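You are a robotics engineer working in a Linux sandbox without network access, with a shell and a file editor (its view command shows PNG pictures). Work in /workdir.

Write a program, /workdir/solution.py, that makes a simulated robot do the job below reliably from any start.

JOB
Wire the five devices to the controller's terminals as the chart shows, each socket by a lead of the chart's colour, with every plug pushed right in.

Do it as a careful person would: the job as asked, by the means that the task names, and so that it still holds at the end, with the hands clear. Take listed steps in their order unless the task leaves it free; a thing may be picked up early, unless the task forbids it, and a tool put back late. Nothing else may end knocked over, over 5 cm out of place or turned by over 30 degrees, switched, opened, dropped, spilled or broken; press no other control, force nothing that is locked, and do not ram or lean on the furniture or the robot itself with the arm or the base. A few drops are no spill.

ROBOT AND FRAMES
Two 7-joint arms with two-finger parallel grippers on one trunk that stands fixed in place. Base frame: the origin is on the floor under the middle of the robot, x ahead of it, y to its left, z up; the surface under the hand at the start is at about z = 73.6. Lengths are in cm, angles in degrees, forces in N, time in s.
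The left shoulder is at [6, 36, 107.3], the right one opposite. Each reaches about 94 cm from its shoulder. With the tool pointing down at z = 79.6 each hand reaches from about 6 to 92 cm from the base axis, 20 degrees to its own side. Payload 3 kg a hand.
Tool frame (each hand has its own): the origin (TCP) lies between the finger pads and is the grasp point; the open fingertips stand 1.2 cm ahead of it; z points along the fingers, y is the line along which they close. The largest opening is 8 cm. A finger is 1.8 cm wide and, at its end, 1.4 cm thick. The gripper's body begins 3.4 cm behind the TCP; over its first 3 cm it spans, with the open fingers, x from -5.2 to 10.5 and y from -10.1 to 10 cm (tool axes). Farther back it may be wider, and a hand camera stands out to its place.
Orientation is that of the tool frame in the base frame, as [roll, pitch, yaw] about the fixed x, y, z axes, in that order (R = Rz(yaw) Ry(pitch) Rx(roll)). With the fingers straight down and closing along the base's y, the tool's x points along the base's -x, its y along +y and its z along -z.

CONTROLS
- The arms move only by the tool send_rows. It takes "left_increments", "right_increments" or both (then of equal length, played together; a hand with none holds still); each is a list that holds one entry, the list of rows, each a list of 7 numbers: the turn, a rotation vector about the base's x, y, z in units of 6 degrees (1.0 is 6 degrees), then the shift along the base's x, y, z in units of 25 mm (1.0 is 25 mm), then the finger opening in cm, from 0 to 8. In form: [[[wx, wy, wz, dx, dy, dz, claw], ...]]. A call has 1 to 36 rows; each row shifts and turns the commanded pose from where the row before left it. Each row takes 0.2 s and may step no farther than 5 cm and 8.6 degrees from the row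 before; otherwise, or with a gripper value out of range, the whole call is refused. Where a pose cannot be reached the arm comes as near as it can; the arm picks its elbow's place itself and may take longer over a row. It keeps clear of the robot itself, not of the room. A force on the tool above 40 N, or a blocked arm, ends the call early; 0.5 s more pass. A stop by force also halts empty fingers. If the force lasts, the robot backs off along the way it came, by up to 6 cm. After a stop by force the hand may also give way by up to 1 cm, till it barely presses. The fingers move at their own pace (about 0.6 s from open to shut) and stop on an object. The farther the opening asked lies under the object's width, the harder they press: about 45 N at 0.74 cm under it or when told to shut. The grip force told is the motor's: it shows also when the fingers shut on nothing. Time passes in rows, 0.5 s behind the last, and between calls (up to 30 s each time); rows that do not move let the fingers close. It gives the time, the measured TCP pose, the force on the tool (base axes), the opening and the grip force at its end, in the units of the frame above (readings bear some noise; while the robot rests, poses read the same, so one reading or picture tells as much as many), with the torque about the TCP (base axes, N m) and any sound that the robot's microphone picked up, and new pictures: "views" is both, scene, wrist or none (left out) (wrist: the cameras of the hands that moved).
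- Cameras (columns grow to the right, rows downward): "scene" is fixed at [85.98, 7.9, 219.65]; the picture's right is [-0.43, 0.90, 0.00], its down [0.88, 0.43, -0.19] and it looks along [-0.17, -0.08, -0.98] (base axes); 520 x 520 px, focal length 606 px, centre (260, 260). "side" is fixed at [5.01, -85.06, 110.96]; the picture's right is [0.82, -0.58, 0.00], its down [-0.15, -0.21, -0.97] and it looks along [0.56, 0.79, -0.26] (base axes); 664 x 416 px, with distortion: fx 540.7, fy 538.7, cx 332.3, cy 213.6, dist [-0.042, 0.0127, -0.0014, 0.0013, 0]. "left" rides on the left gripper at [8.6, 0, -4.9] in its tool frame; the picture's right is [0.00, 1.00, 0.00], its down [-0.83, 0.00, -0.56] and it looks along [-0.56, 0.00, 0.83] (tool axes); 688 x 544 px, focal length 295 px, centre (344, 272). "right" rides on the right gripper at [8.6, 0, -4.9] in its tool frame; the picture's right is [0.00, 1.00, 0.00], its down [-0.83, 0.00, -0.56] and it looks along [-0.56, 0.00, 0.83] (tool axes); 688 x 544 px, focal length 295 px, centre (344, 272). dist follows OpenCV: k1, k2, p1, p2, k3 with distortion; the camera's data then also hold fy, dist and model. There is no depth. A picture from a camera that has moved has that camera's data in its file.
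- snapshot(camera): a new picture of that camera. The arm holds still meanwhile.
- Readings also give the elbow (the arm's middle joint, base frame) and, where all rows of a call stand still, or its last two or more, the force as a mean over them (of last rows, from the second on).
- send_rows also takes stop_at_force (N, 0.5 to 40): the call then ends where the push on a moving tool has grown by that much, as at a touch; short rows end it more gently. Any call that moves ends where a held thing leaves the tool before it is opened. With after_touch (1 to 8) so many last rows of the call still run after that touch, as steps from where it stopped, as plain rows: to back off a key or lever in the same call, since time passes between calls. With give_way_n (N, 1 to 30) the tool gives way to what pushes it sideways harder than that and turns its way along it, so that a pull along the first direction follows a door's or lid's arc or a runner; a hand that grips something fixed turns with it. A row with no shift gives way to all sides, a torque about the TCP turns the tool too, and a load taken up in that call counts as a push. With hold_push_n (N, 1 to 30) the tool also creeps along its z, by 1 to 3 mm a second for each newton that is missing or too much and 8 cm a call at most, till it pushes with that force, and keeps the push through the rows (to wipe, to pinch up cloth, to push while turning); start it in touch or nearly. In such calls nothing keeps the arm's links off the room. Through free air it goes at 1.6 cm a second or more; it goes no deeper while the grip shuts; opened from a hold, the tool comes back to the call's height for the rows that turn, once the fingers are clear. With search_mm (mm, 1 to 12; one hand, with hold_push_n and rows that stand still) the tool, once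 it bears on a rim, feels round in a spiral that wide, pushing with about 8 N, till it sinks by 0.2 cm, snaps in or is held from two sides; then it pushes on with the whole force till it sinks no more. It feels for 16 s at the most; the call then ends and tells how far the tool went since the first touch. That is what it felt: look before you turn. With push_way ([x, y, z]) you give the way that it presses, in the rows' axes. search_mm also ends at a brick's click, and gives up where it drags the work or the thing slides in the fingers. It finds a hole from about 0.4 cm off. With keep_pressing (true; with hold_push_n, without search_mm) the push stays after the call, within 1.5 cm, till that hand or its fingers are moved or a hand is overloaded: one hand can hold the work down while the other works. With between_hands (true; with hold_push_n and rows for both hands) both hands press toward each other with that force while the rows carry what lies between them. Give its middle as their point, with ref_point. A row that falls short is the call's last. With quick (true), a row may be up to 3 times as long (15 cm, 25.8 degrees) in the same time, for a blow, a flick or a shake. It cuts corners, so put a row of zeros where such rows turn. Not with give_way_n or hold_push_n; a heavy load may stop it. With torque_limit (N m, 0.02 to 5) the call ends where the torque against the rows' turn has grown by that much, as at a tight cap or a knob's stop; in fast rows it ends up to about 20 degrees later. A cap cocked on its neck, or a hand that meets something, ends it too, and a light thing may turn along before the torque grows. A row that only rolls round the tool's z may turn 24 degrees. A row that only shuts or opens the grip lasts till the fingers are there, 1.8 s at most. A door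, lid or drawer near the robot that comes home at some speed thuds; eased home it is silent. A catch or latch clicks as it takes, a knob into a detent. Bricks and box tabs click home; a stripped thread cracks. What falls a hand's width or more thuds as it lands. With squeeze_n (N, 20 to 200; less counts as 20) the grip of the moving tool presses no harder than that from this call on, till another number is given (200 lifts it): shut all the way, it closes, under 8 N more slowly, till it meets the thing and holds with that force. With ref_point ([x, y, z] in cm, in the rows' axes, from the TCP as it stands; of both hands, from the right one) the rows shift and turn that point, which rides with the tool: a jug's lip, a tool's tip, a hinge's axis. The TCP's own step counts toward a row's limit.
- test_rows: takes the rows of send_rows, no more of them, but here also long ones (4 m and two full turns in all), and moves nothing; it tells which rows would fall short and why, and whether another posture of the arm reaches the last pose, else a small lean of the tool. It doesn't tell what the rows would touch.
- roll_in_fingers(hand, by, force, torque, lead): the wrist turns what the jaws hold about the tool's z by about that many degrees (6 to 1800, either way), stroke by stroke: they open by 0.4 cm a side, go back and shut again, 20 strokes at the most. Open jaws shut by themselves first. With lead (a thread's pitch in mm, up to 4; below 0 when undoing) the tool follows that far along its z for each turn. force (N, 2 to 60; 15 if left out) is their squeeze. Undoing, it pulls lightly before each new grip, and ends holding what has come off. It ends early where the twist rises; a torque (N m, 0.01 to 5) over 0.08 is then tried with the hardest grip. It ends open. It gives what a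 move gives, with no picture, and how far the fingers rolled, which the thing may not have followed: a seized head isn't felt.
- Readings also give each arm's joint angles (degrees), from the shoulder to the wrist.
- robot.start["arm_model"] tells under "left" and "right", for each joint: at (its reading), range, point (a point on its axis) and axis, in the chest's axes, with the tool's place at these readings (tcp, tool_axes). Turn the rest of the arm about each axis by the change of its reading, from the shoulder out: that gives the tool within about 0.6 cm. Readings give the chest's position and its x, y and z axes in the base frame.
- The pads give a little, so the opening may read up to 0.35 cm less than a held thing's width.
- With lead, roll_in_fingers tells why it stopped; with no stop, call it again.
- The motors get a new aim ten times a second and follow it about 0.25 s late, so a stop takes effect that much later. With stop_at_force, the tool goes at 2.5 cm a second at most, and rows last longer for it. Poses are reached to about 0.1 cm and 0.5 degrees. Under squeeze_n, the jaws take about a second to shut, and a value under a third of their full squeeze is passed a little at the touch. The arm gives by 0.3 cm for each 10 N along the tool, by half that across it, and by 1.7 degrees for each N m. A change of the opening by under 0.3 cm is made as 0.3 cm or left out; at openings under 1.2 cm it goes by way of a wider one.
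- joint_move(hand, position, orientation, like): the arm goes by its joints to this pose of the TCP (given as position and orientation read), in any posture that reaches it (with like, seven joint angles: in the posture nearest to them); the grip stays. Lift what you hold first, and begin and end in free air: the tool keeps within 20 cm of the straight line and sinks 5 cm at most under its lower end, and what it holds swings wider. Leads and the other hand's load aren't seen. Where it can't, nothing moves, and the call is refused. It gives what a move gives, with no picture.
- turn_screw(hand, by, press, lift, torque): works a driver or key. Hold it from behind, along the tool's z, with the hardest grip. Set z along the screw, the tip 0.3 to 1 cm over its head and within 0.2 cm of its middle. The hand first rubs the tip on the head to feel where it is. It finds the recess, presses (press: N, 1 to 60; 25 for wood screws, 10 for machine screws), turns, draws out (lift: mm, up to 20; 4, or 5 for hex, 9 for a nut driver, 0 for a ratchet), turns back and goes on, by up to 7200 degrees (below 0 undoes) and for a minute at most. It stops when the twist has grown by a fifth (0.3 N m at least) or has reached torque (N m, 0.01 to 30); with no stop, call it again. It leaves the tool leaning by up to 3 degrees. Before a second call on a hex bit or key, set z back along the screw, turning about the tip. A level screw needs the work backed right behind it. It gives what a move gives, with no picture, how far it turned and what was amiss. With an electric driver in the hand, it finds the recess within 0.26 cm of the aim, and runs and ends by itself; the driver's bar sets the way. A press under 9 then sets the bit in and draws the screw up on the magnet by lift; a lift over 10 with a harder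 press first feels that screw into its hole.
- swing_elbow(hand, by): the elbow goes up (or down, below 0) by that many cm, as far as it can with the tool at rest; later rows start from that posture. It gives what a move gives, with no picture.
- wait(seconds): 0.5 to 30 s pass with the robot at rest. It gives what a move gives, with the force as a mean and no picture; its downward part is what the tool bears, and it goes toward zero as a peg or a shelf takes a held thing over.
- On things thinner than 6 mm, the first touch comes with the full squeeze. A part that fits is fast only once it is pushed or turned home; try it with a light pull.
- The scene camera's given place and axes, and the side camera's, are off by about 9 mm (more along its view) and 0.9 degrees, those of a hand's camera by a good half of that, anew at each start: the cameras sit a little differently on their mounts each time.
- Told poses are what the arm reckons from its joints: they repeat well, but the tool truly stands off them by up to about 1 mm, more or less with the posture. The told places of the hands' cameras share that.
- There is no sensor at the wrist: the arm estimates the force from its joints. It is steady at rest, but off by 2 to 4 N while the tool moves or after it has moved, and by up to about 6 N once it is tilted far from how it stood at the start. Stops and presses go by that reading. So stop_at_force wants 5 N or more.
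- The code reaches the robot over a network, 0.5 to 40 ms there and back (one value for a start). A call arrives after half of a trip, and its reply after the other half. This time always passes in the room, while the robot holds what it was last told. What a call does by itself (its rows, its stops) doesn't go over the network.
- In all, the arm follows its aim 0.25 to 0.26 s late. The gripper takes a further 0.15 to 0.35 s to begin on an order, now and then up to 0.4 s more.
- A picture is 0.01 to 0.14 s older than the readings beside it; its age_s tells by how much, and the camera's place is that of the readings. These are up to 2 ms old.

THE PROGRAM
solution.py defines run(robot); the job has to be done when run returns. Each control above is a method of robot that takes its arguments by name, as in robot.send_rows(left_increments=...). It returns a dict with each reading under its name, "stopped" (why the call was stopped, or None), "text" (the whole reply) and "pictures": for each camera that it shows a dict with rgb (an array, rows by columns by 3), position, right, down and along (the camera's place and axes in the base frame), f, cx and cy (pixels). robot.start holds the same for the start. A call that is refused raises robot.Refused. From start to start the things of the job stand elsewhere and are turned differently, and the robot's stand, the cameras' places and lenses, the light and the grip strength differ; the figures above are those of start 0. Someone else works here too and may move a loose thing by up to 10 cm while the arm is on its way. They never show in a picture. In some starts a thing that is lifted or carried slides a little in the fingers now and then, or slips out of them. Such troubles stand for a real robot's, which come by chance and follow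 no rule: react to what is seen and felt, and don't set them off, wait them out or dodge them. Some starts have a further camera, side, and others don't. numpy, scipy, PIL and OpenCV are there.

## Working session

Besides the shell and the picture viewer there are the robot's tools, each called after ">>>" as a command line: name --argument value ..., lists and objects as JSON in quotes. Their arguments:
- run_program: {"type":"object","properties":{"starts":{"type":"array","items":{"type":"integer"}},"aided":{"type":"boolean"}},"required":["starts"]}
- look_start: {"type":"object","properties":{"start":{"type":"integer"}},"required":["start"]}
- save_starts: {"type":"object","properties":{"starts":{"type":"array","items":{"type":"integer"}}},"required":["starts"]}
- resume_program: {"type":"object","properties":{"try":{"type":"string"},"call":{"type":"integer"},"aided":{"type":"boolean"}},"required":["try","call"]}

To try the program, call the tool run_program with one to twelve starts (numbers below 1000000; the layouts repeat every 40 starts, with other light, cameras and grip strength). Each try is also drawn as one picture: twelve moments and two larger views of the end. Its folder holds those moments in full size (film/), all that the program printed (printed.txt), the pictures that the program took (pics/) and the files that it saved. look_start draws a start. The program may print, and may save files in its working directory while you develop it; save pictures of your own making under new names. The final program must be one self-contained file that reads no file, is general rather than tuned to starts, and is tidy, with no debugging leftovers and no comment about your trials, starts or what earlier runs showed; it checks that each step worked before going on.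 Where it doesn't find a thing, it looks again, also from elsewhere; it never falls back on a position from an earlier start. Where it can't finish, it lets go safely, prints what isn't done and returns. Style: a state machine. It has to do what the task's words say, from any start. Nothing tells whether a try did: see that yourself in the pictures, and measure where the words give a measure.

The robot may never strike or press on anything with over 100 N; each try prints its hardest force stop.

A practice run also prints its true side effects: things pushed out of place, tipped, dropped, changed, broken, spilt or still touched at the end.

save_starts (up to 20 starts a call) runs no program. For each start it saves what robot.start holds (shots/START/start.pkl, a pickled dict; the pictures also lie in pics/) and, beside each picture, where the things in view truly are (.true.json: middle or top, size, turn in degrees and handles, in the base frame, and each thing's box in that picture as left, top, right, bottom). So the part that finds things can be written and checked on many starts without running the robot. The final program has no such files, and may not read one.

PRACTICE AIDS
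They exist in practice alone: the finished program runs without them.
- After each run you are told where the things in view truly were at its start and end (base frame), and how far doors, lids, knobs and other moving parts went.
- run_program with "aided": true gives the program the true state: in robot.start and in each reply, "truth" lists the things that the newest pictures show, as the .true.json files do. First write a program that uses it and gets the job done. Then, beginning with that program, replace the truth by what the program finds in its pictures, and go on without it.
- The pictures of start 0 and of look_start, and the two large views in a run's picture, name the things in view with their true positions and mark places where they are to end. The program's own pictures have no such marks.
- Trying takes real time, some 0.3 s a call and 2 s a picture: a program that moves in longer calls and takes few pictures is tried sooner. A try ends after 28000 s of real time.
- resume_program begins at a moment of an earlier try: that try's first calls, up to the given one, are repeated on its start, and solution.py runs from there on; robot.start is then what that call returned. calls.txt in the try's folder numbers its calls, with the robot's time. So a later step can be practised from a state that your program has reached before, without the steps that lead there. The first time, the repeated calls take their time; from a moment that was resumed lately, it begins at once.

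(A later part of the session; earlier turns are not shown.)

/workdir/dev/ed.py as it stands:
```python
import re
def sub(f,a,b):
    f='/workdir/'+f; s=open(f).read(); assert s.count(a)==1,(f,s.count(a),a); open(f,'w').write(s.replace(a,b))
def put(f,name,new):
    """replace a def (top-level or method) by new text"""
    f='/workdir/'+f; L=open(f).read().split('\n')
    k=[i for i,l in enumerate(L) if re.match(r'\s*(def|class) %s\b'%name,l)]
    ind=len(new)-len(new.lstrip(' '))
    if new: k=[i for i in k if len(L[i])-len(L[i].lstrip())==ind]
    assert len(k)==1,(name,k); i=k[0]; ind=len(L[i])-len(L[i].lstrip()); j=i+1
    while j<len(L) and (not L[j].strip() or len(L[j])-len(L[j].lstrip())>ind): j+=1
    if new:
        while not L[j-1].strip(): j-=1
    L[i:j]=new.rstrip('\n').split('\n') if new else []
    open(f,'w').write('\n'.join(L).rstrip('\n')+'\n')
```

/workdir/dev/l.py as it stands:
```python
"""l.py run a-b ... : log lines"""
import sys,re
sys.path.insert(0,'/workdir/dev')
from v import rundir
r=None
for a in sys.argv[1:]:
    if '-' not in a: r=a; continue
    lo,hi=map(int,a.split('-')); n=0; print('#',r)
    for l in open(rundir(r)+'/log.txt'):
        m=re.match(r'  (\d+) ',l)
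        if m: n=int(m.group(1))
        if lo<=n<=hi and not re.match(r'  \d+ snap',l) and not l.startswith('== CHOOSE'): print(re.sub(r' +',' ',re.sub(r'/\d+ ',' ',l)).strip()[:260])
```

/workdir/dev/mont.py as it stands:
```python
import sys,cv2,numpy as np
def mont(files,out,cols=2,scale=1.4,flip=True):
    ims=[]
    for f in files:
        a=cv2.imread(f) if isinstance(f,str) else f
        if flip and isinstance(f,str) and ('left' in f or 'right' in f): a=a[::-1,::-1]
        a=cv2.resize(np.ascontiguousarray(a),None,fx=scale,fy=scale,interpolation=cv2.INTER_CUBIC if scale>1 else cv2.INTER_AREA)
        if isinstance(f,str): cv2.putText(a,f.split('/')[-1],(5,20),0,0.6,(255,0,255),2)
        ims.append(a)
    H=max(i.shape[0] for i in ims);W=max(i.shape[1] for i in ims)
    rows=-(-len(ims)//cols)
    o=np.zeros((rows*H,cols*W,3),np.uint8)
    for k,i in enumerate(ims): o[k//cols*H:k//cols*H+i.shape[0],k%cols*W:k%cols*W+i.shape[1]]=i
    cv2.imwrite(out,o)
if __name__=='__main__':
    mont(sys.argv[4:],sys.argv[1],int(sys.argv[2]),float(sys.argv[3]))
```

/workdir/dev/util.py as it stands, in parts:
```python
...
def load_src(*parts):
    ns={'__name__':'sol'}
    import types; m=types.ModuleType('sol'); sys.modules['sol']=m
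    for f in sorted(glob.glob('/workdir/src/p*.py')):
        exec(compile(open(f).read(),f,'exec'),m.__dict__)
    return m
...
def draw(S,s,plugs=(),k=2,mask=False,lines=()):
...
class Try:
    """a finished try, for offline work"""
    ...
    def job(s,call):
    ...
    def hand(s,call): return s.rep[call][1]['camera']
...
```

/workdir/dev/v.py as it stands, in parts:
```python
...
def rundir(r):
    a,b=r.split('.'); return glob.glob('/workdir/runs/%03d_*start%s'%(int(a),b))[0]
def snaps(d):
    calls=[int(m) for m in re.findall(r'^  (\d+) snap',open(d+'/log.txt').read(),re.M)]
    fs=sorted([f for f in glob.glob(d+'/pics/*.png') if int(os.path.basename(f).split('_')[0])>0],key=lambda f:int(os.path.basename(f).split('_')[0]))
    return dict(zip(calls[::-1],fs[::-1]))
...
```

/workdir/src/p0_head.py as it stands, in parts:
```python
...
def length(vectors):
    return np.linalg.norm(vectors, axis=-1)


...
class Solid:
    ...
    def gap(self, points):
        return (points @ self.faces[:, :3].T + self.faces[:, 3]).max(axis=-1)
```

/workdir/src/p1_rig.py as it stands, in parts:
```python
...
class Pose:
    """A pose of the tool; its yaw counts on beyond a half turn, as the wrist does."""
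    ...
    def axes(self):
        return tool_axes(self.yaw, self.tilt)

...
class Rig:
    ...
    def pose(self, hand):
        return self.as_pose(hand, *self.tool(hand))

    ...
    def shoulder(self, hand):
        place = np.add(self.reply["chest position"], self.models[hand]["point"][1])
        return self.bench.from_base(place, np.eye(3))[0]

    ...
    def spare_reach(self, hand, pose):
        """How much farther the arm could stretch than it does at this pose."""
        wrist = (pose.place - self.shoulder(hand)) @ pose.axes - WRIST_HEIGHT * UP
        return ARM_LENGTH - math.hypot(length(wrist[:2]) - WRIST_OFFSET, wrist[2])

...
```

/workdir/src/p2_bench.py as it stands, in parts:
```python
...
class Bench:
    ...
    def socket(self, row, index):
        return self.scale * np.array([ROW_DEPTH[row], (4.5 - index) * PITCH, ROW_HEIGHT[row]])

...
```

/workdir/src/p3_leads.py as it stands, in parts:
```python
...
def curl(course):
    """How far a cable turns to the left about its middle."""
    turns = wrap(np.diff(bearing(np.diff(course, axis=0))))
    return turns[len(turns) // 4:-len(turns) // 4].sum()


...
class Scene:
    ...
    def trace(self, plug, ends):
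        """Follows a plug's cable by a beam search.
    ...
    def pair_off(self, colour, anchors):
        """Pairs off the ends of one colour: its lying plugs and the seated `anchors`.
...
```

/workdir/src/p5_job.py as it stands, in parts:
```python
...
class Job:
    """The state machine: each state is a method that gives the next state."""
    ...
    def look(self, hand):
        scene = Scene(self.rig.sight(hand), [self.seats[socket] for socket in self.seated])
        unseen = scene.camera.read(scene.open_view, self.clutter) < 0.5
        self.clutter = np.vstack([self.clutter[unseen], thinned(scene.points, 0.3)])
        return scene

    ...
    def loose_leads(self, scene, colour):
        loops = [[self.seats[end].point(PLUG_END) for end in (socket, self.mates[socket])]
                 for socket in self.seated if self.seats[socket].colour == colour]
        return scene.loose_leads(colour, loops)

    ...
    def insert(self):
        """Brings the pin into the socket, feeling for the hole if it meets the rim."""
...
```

```bash
cd /workdir && python3 dev/v.py 13.13 3 0.66 850 860 942 950 13.3:564 566 569 582 591; python3 dev/l.py 13.3 566-568 580-600 | cut -c1-130; python3 - <<'E'
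import pickle,numpy as np
np.set_printoptions(precision=2,suppress=True,linewidth=200)
s=pickle.load(open('/workdir/shots/0/start.pkl','rb'))
for k,v in s['arm_model']['right'].items(): print(k,np.array(v).tolist())
d=pickle.load(open('/workdir/runs/013_start3/state_021.pkl','rb')); print(d['values'][:5], d['solids'][-1][:4])
E
```

```text
# 13.3
== TUG D9 try 1 right cost 23.98 [ 21.21 -35.17 1.26] y124 t-15 blue [-4.95 -4.95 0. ]
568 808.1 r[ 21.22 -35.14 8.17] y124 t-14.7 F[-3 0 2] w2.39
# 13.3
581 825.9 r[ 19.71 -32.35 8.23] y-63 t12.1 F[-2 1 1] w2.11 hardest press of base, trunk or arm so far: 44 N | stops so far: 2
== CLEAR D9 try 3
583 830.2 r[ -4.69 -24.06 22.31] y-0 t-20.9 F[-2 1 0] w2.11 hardest press of base, trunk or arm so far: 44 N | stops so far: 2
== FIND_LEAD D9 try 3
585 831.7 r[ -2.72 -24.01 22.34] y-0 t-20.9 F[-2 0 0] w2.11 hardest press of base, trunk or arm so far: 44 N | stops so far: 2
587 833.7 r[ 5.95 -32. 30.02] y0 t-0.2 F[-2 1 0] w2.11 hardest press of base, trunk or arm so far: 44 N | stops so far: 2
== TUG D9 try 3 right cost 24.14 [ 20.58 -34.08 1.26] y119 t-15 blue [-4.95 -4.95 0. ]
590 839.1 r[ 20.56 -34.06 8.2 ] y119 t-14.9 F[-3 1 -1] w2.39 hardest press of base, trunk or arm so far: 44 N | stops so far: 2
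592 840.4 r[ 20.55 -34.05 3.47] y119 t-15.0 F[0 0 0] w2.39 hardest press of base, trunk or arm so far: 44 N | stops so far: 2
593 841.9 r[ 20.57 -34.06 1.45] y120 t-15.0 F[-2 0 1] w2.39 hardest press of base, trunk or arm so far: 44 N | stops so far: 2
594 843.2 r[ 20.54 -34.18 1.43] y120 t-15.0 F[-2 0 1] w0.28 hardest press of base, trunk or arm so far: 44 N | stops so far: 2
595 845.5 r[ 15.57 -39. 1.76] y119 t-15.0 F[-1 1 2] w0.28 hardest press of base, trunk or arm so far: 44 N | stops so far: 2
596 846.8 r[ 15.58 -39. 1.75] y119 t-15.0 F[-1 1 1] w1.98 hardest press of base, trunk or arm so far: 44 N | stops so far: 2
597 848.3 r[ 14.69 -37.43 8.47] y119 t-15.0 F[-2 0 1] w1.98 hardest press of base, trunk or arm so far: 44 N | stops so far: 2
== CLEAR D9 try 4
598 852.8 r[ -4.74 -24.15 22.3 ] y-0 t-21.1 F[ 0 1 -1] w1.98 hardest press of base, trunk or arm so far: 44 N | stops so far: 2
== FIND_LEAD D9 try 4
600 854.3 r[ -2.8 -23.96 22.24] y0 t-21.2 F[-1 0 -1] w1.98 hardest press of base, trunk or arm so far: 44 N | stops so far: 2
at [0.31, -11.55, 3.97, 130.7, 0.92, 60.82, 3.74]
range [[-164.0, 164.0], [-99.0, 99.0], [-164.0, 164.0], [6.0, 174.0], [-164.0, 164.0], [-33.0, 179.0], [-209.0, 119.0]]
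point [[6.0, -36.0, 0.0], [6.0, -36.0, 0.0], [-0.33, -36.03, 30.96], [7.73, -35.42, 32.61], [45.19, -32.83, 21.09], [45.19, -32.83, 21.09], [53.97, -32.25, 10.39]]
axis [[0.0, 0.0, 1.0], [-0.0054, 1.0, 0.0], [-0.2003, -0.0011, 0.9797], [-0.0732, 0.9972, -0.0139], [0.8713, 0.0572, -0.4874], [-0.0654, 0.9979, 0.0001], [0.0002, 0.0001, -1.0]]
slides [False, False, False, False, False, False, False]
tcp [53.98, -32.25, 0.39]
tool_axes [[-1.0, -0.0002, -0.0002], [-0.0002, 1.0, 0.0001], [0.0002, 0.0001, -1.0]]
[60.86  8.09 73.89  5.57  1.03] [[ 23.82 -24.98   0.  ]
 [ 39.05 -25.05  26.38]
 [ 24.    16.99   0.  ]
 [ 39.23  16.92  26.38]]
```

View /workdir/tmp/m.png

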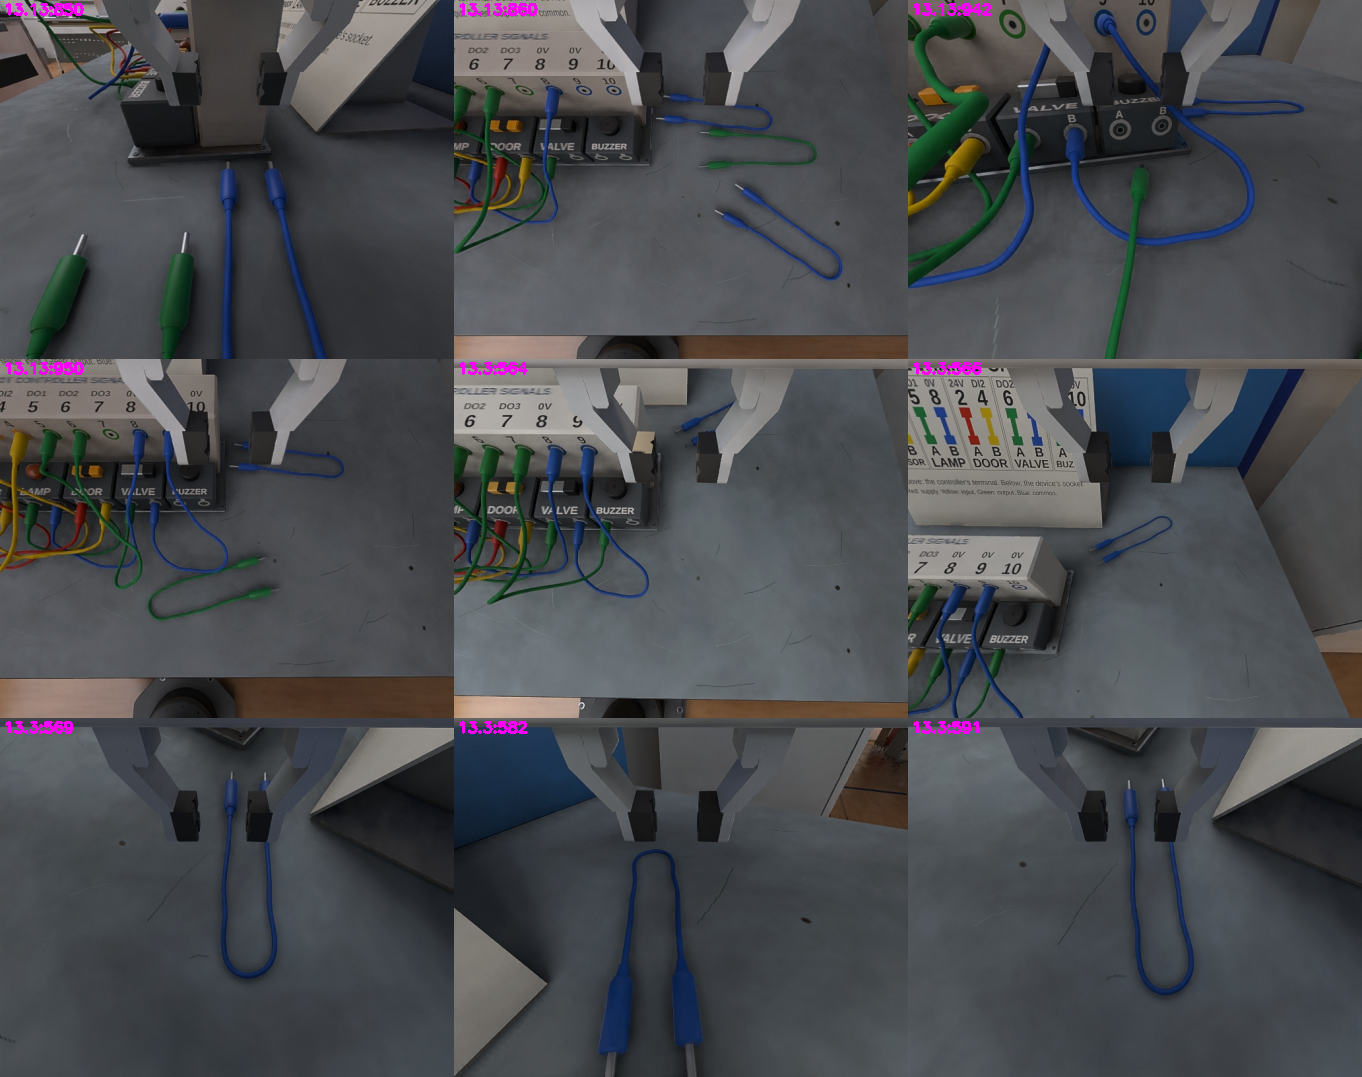

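```bash
cd /workdir && grep -h "== TUG\|== GRASP" runs/013_start0/log.txt | sed -n 3,8p; grep -h "== TUG D5\|== GRASP D5" runs/013_start13/log.txt;  python3 dev/v.py 13.0 4 0.75 crop=120,140,580,544 67 80 85 88 111 124 13.13:622 635 648 661 672 683
```

```text
== TUG D1 try 1 left cost 16.06 [-14.85  35.98   1.2 ] y-77 t0 yellow [-6.06  3.5   0.  ]
== GRASP D1 try 2 right cost 11.61 [-20.66 -13.48   1.23] y85 t-0 yellow None
== TUG D1 try 3 right cost 13.32 [-18.23 -20.39   1.2 ] y-59 t0 yellow [ 8.66 -5.    0.  ]
== TUG D1 try 4 right cost 13.35 [-17.64 -21.55   1.2 ] y-65 t0 yellow [ 8.66 -5.    0.  ]
== GRASP D1 try 5 right cost 14.11 [-17.1  -22.29   1.27] y109 t10 yellow None
== GRASP T2 try 1 left cost 0.70 [-14.75  -1.97   1.23] y-71 t-0 yellow None
== TUG D5 try 1 right cost 3.78 [ -3.12 -26.44   1.2 ] y-61 t0 green [ 1.81 -6.76  0.  ]
== TUG D5 try 2 right cost 14.21 [-20.13 -26.44   1.2 ] y83 t0 yellow [ 1.04 -3.86  0.  ]
== TUG D5 try 3 right cost 15.65 [-18.3  -36.54   1.2 ] y-65 t0 yellow [4. 0. 0.]
== TUG D5 try 4 right cost 15.69 [-12.13 -26.06   1.2 ] y-78 t0 yellow [3.86 1.04 0.  ]
== TUG D5 try 5 right cost 15.66 [-16.84 -26.47   1.2 ] y-58 t0 yellow [2.83 2.83 0.  ]
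== GRASP D5 try 6 left cost 13.77 [-15.55 -20.67   1.23] y-250 t-0 yellow None
== TUG D5 try 7 right cost 14.72 [-14.3  -24.36   1.2 ] y-70 t0 yellow [-3.86 -1.04  0.  ]
== GRASP D5 try 8 left cost 13.53 [-19.28 -21.72   1.23] y-248 t-0 yellow NoneTraceback (most recent call last):
  File "/workdir/dev/v.py", line 17, in <module>
    f=snaps(rundir(r))[int(c)]; a=cv2.imread(f)
      ~~~~~~~~~~~~~~~~^^^^^^^^
KeyError: 124
```

View /workdir/tmp/m.png

```text
The path /workdir/tmp/m.png does not exist. Please provide a valid path.
```

```bash
cd /workdir && python3 - <<'E'
import sys; sys.path.insert(0,'dev')
from ed import *
sub('dev/v.py',"f=snaps(rundir(r))[int(c)];","sn=snaps(rundir(r)); c=str(min(k for k in sn if k>=int(c))); f=sn[int(c)];")
E
python3 dev/s.py 13.0 | grep D1/5; python3 dev/v.py 13.0 4 0.75 crop=120,140,580,544 67 80 85 88 111 127 13.13:622 635 648 661 672 683
```

```text
  D1/5 CLE FIN 123 125 128 GRAr14 131 CAR ALI 137 INS srch PRE * REL
```

View /workdir/tmp/m.png

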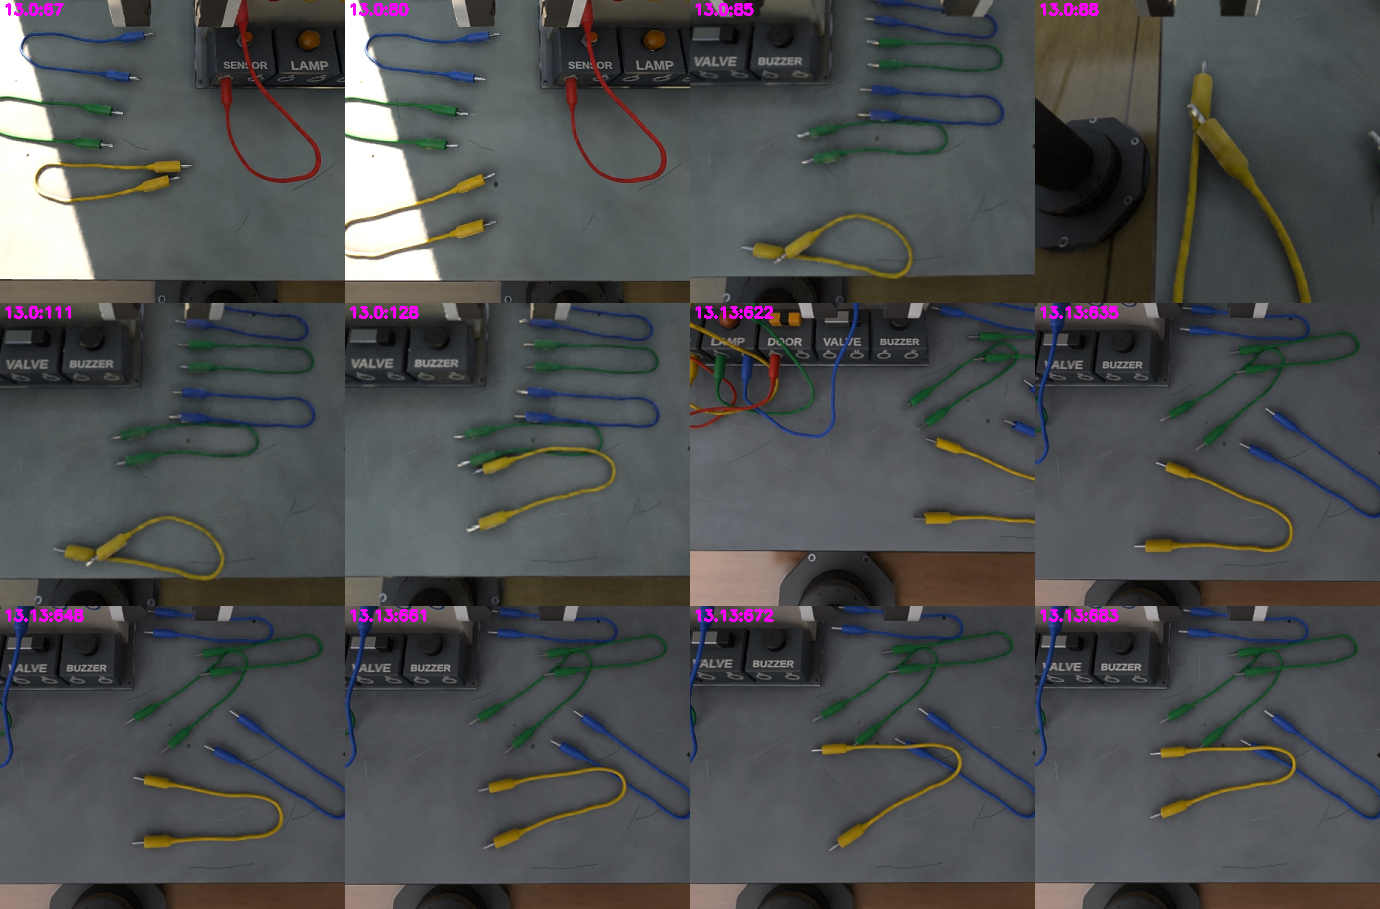

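```bash
cd /workdir && python3 dev/v.py 13.0 4 0.75 crop=120,140,580,544 200 13.13:140 233 262 315 1019 crop= crop=120,140,580,544 998 1064 1136 24 37 50; python3 - <<'E'
import json,glob,numpy as np
o=[]
for n in range(28):
    for f in glob.glob('/workdir/shots/%d/pics/*scene.true.json'%n):
        d=json.load(open(f)); d=d if isinstance(d,list) else d.get('things',d)
        if n==0: print(set(t['name'] for t in d))
        for t in d:
            if 'controller' in t['name']: o.append((n,*(t.get('middle') or t.get('top'))[:2],t.get('turn',t.get('turn_deg'))))
print(o)
E
```

```text
{'yellow plug', 'red patch lead', 'green plug', 'yellow patch lead', 'red plug', 'green patch lead'}
[]
```

View /workdir/tmp/m.png

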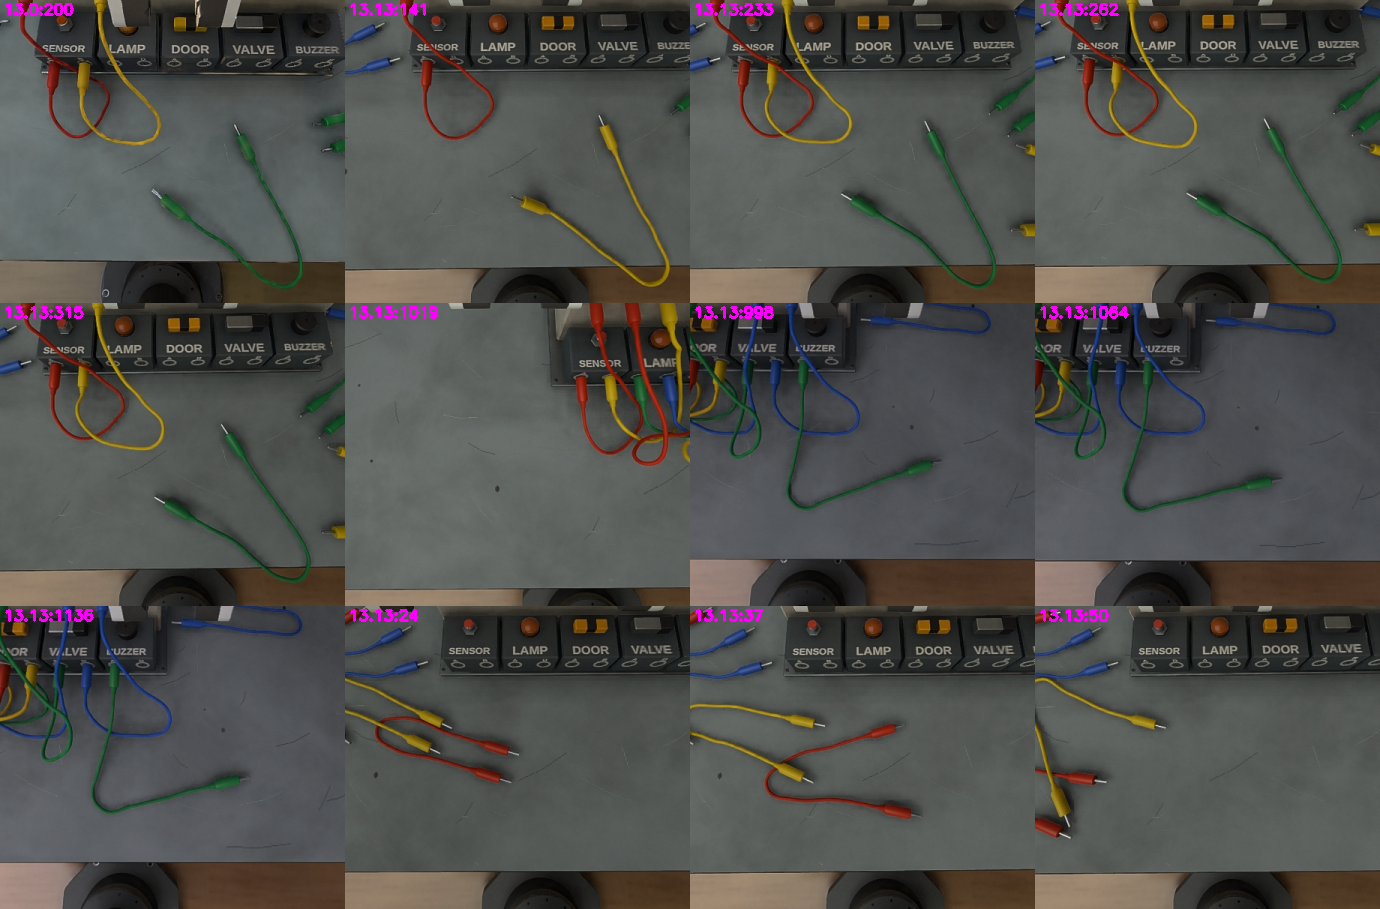

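```bash
cd /workdir && cat > tmp/t3.py <<'E'
import sys; sys.path.insert(0,'dev')
from util import *
S=load_src(); np.set_printoptions(precision=1,suppress=True,linewidth=200)
V={int(d.split('start')[1]):v for d,v,fs in pickle.load(open('tmp/d007.pkl','rb'))}
V.update({n:v[0] for n,v in pickle.load(open('tmp/d008.pkl','rb')).items()})
for n,v in sorted(V.items()):
    if not os.path.exists('shots/%d/start.pkl'%n): continue
    class R: start=pickle.load(open('shots/%d/start.pkl'%n,'rb'))
    j=S.Job(R()); j.bench.values=v
    f=lambda h,r,i,t:j.rig.spare_reach(h,S.Pose(j.bench.socket(r,i)+(-1.75,0,.6),0,t))
    print(n,v[:4],'%.2f'%v[4],j.rig.models['left']['point'][1],R.start['chest position'],'L D4,T7',np.array([f('left',0,4,0),f('left',1,7,0),f('left',1,7,15)]),'R D5,T3,T6',np.array([f('right',0,5,0),f('right',0,5,15),f('right',1,3,0),f('right',1,3,15),f('right',1,6,0),f('right',1,6,15)]))
def fk(m,q):
    P=np.array(m['point']+[m['tcp']],float); A=np.array(m['axis'],float)
    for i in range(7):
        R=S.Rotation.from_rotvec(A[i]*(q[i]-m['at'][i]),degrees=True); P[i+1:]=P[i]+R.apply(P[i+1:]-P[i]); 
        if i<6: A[i+1:]=R.apply(A[i+1:])
    return P
rows=[]
for r in ('13.3','13.0','13.13'):
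    t=Try(S,r); j=t.job(30); st=pickle.load(open('shots/%s/start.pkl'%r[3:],'rb')); j.rig.models=st['arm_model']
    for n,(name,k,rep) in t.rep.items():
        for h in S.HANDS:
            if name=='send_rows' and h+'_increments' in k and n>20:
                P=(fk(st['arm_model'][h],rep[h+'_joint angles'] if h+'_joint angles' in rep else rep[h+'_joints'])+rep['chest position']-j.bench.origin)@j.bench.axes
                j.rig.reply=rep; pose=j.rig.pose(h)
                F=pose.place-20.7*pose.axes[:,2]; u=((j.rig.shoulder(h)-F)@pose.axes)*(1,1,0); W=F+8.8*pose.axes@u/S.length(u)
                rows.append((round(j.bench.gap(P[4]),1),r,n,P[4],round(j.bench.gap(W),1),W,P[3],round(S.length(W-P[4]),1)))
for x in sorted(rows,key=lambda x:x[0])[:14]: print(*x)
print(np.percentile([x[-1] for x in rows],[50,90,99,100]))
E
python3 tmp/t3.py
```

```text
0 [63.9 -7.6 73.6 -2.9] 1.02 [6.0, 36.0, 0.0] [0.0, -0.01, 107.3] L D4,T7 [ 8.2 -3.1  0.8] R D5,T3,T6 [16.  19.8  7.3 11.5 12.4 16.9]
1 [55.6  1.5 73.2  9.8] 0.99 [6.0, 36.0, 0.0] [0.0, 0.0, 107.31] L D4,T7 [20.   8.5 11.7] R D5,T3,T6 [18.2 22.   9.9 14.1 14.6 19.1]
3 [60.8  8.1 73.9  5.6] 1.03 [6.0, 36.0, 0.0] [0.02, 0.01, 107.29] L D4,T7 [19.   7.8 11.7] R D5,T3,T6 [10.3 14.1  1.2  5.3  7.1 11.5]
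5 [54.5 -2.4 75.   5.6] 1.02 [6.0, 36.0, 0.0] [0.0, 0.01, 107.28] L D4,T7 [19.   6.8 10.2] R D5,T3,T6 [21.7 25.5 12.8 17.  17.9 22.5]
6 [53.7 -7.6 73.   9.8] 0.96 [6.0, 36.0, 0.0] [-0.0, -0.0, 107.3] L D4,T7 [15.7  4.3  7.2] R D5,T3,T6 [24.5 28.3 17.1 21.4 20.6 25.2]
8 [ 55.7 -16.2  73.3  -8.8] 0.96 [6.0, 36.0, 0.0] [0.0, 0.01, 107.3] L D4,T7 [ 8.5 -2.3  1.4] R D5,T3,T6 [26.6 30.2 18.7 22.7 23.7 28. ]
9 [62.8  4.5 74.  10.9] 0.97 [6.0, 36.0, 0.0] [0.02, -0.01, 107.3] L D4,T7 [15.6  4.6  8.1] R D5,T3,T6 [10.7 14.8  2.7  7.   6.9 11.5]
10 [ 59.9 -15.4  74.9 -13.9] 1.01 [6.0, 36.0, 0.0] [-0.01, -0.0, 107.31] L D4,T7 [ 6.3 -4.6 -0.5] R D5,T3,T6 [23.  26.6 14.  18.  20.  24.3]
17 [54.9  0.8 73.8 12.6] 0.96 [6.0, 36.0, 0.0] [0.01, -0.01, 107.3] L D4,T7 [20.2  8.9 12. ] R D5,T3,T6 [19.1 23.1 11.3 15.6 15.4 20. ]
20 [59.7 23.4 73.6 13.6] 0.99 [6.0, 36.0, 0.0] [0.0, 0.0, 107.27] L D4,T7 [25.1 15.  19.1] R D5,T3,T6 [ 0.6  4.3 -8.3 -4.3 -2.4  1.9]
23 [ 63.1 -15.7  73.1 -11.1] 1.00 [6.0, 36.0, 0.0] [0.01, 0.0, 107.3] L D4,T7 [ 3.5 -7.3 -3.3] R D5,T3,T6 [19.7 23.4 11.2 15.3 16.5 20.9]
8.1 13.3 570 [  7.5 -27.7  21.4] 9.9 [  7.8 -29.5  22.4] [-29.3 -24.9  34.9] 2.2
8.7 13.0 640 [ -2.1 -23.7  21.9] 9.9 [ -3.3 -28.8  21.9] [-31.6 -13.8  45.8] 5.2
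8.8 13.0 277 [-1.  26.3 22. ] 11.4 [-1.5 30.9 22. ] [-35.2  20.5  40.4] 4.7
8.8 13.0 278 [-1.  26.3 22. ] 11.4 [-1.5 30.9 22. ] [-35.2  20.5  40.4] 4.7
8.8 13.0 639 [ -2.1 -23.7  22. ] 9.9 [ -3.4 -28.8  22. ] [-31.7 -13.8  45.9] 5.2
9.0 13.3 592 [  9.3 -28.6  22.1] 11.3 [  9.3 -30.9  22.7] [-28.3 -27.2  33.6] 2.4
9.0 13.3 608 [  4.2 -28.6  21.9] 13.0 [  3.7 -32.6  22. ] [-30.9 -22.6  38.4] 4.0
9.0 13.3 609 [  4.2 -28.6  21.9] 13.0 [  3.7 -32.6  22. ] [-30.9 -22.6  38.4] 4.1
9.1 13.3 594 [  9.2 -28.7  20.1] 11.5 [  9.3 -31.1  20.6] [-28.1 -27.6  32.2] 2.5
9.2 13.3 278 [13.5 24.8 22.5] 9.3 [12.5 28.9 21.5] [-23.   18.1  35.6] 4.4
9.2 13.3 571 [  7.7 -28.   22.4] 10.3 [  8.  -29.9  23.5] [-29.3 -25.   35.4] 2.2
9.2 13.3 572 [  7.7 -28.   22.5] 10.3 [  8.  -29.9  23.5] [-29.3 -25.   35.5] 2.1
9.2 13.3 593 [  9.2 -28.8  20.1] 11.4 [  9.3 -31.   20.7] [-28.1 -27.7  32.2] 2.3
9.3 13.3 277 [13.4 24.9 22.5] 9.3 [12.4 28.9 21.5] [-23.   18.1  35.6] 4.3
[4.1 6.9 8.4 9.2]
```

```bash
cd /workdir && python3 dev/l.py 13.0 87-89 100-103 | cut -c1-150; cat > tmp/t4.py <<'E'
import sys; sys.path.insert(0,'dev')
from util import *
S=load_src(); np.set_printoptions(precision=1,suppress=True,linewidth=200); ims=[]
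for a in sys.argv[1:]:
    r,c,col=a.split(':'); c=int(c); col='rygb'.index(col)
    t=Try(S,r); j=t.job(c); sc=j.look(t.hand(c)); L=[]
    for p,(q,course) in sc.pair_off(col,[]).items():
        print(a,p.middle,round(p.yaw),bool(q),round(S.curl(course)),{bool(k):round(v[0],1) for k,v in sc.trace(p,[x for x in sc.plugs if x.colour==col]).items()}); L.append(course)
    print([(bool(l.plug),len(l.points)) for l in j.loose_leads(sc,col)])
    ims.append(draw(S,sc.sight,sc.plugs,k=1,lines=L,mask=True)[130:])
mont(ims,'tmp/m.png',2,1)
E
python3 tmp/t4.py 13.0:80:y 13.0:101:y 13.3:582:b 13.0:406:y
```

```text
# 13.0
87 130.2 r[-20.73 -13.35 8.26] y85 t-0.0 F[1 0 0] w1.96
FIT yellow [-20.68 -13.86 0.63] y82.2 p8.3 d [-0.17 -0.01 -0. ] dy-2.9 dp8.5 [0.91 0.11 0.83 0.13]
== CLEAR D1 try 3
89 134.5 r[-10.07 -48.14 26.05] y0 t0.1 F[0 0 0] w1.96
# 13.0
100 153.0 r[-18.21 -20.41 8.28] y-59 t-0.1 F[ 0 -1 0] w1.96
== CLEAR D1 try 4
102 156.2 r[ -9.95 -48. 25.95] y0 t0.1 F[ 0 -1 0] w1.96
103 159.9 l[-4.67 6.2 22.28] y0 t-20.7 F[1 1 0] w2.02
13.0:80:y [-17.8  29.3   0.6] -75 False 0 {False: np.float64(13.3)}
13.0:80:y [-12.8  29.4   0.6] -69 False 79 {False: np.float64(12.2)}
[(False, 230)]
13.0:101:y [-19.7 -17.7   0.7] 121 True -172 {True: np.float64(2.6), False: np.float64(2.8)}
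13.0:101:y [-20.7 -13.8   0.7] 80 True 165 {True: np.float64(2.7), False: np.float64(2.7)}
[(True, 1369)]
13.3:582:b [ 16.6 -27.4   0.7] 122 True 172 {True: np.float64(2.4), False: np.float64(2.4)}
13.3:582:b [ 19.5 -25.6   0.7] 122 True -172 {False: np.float64(2.0), True: np.float64(2.0)}
[(True, 1374)]
13.0:406:y [-17.8  29.3   0.6] -75 False 68 {False: np.float64(13.3)}
13.0:406:y [-12.8  29.5   0.6] -69 False 61 {False: np.float64(12.0)}
[(False, 231)]
```

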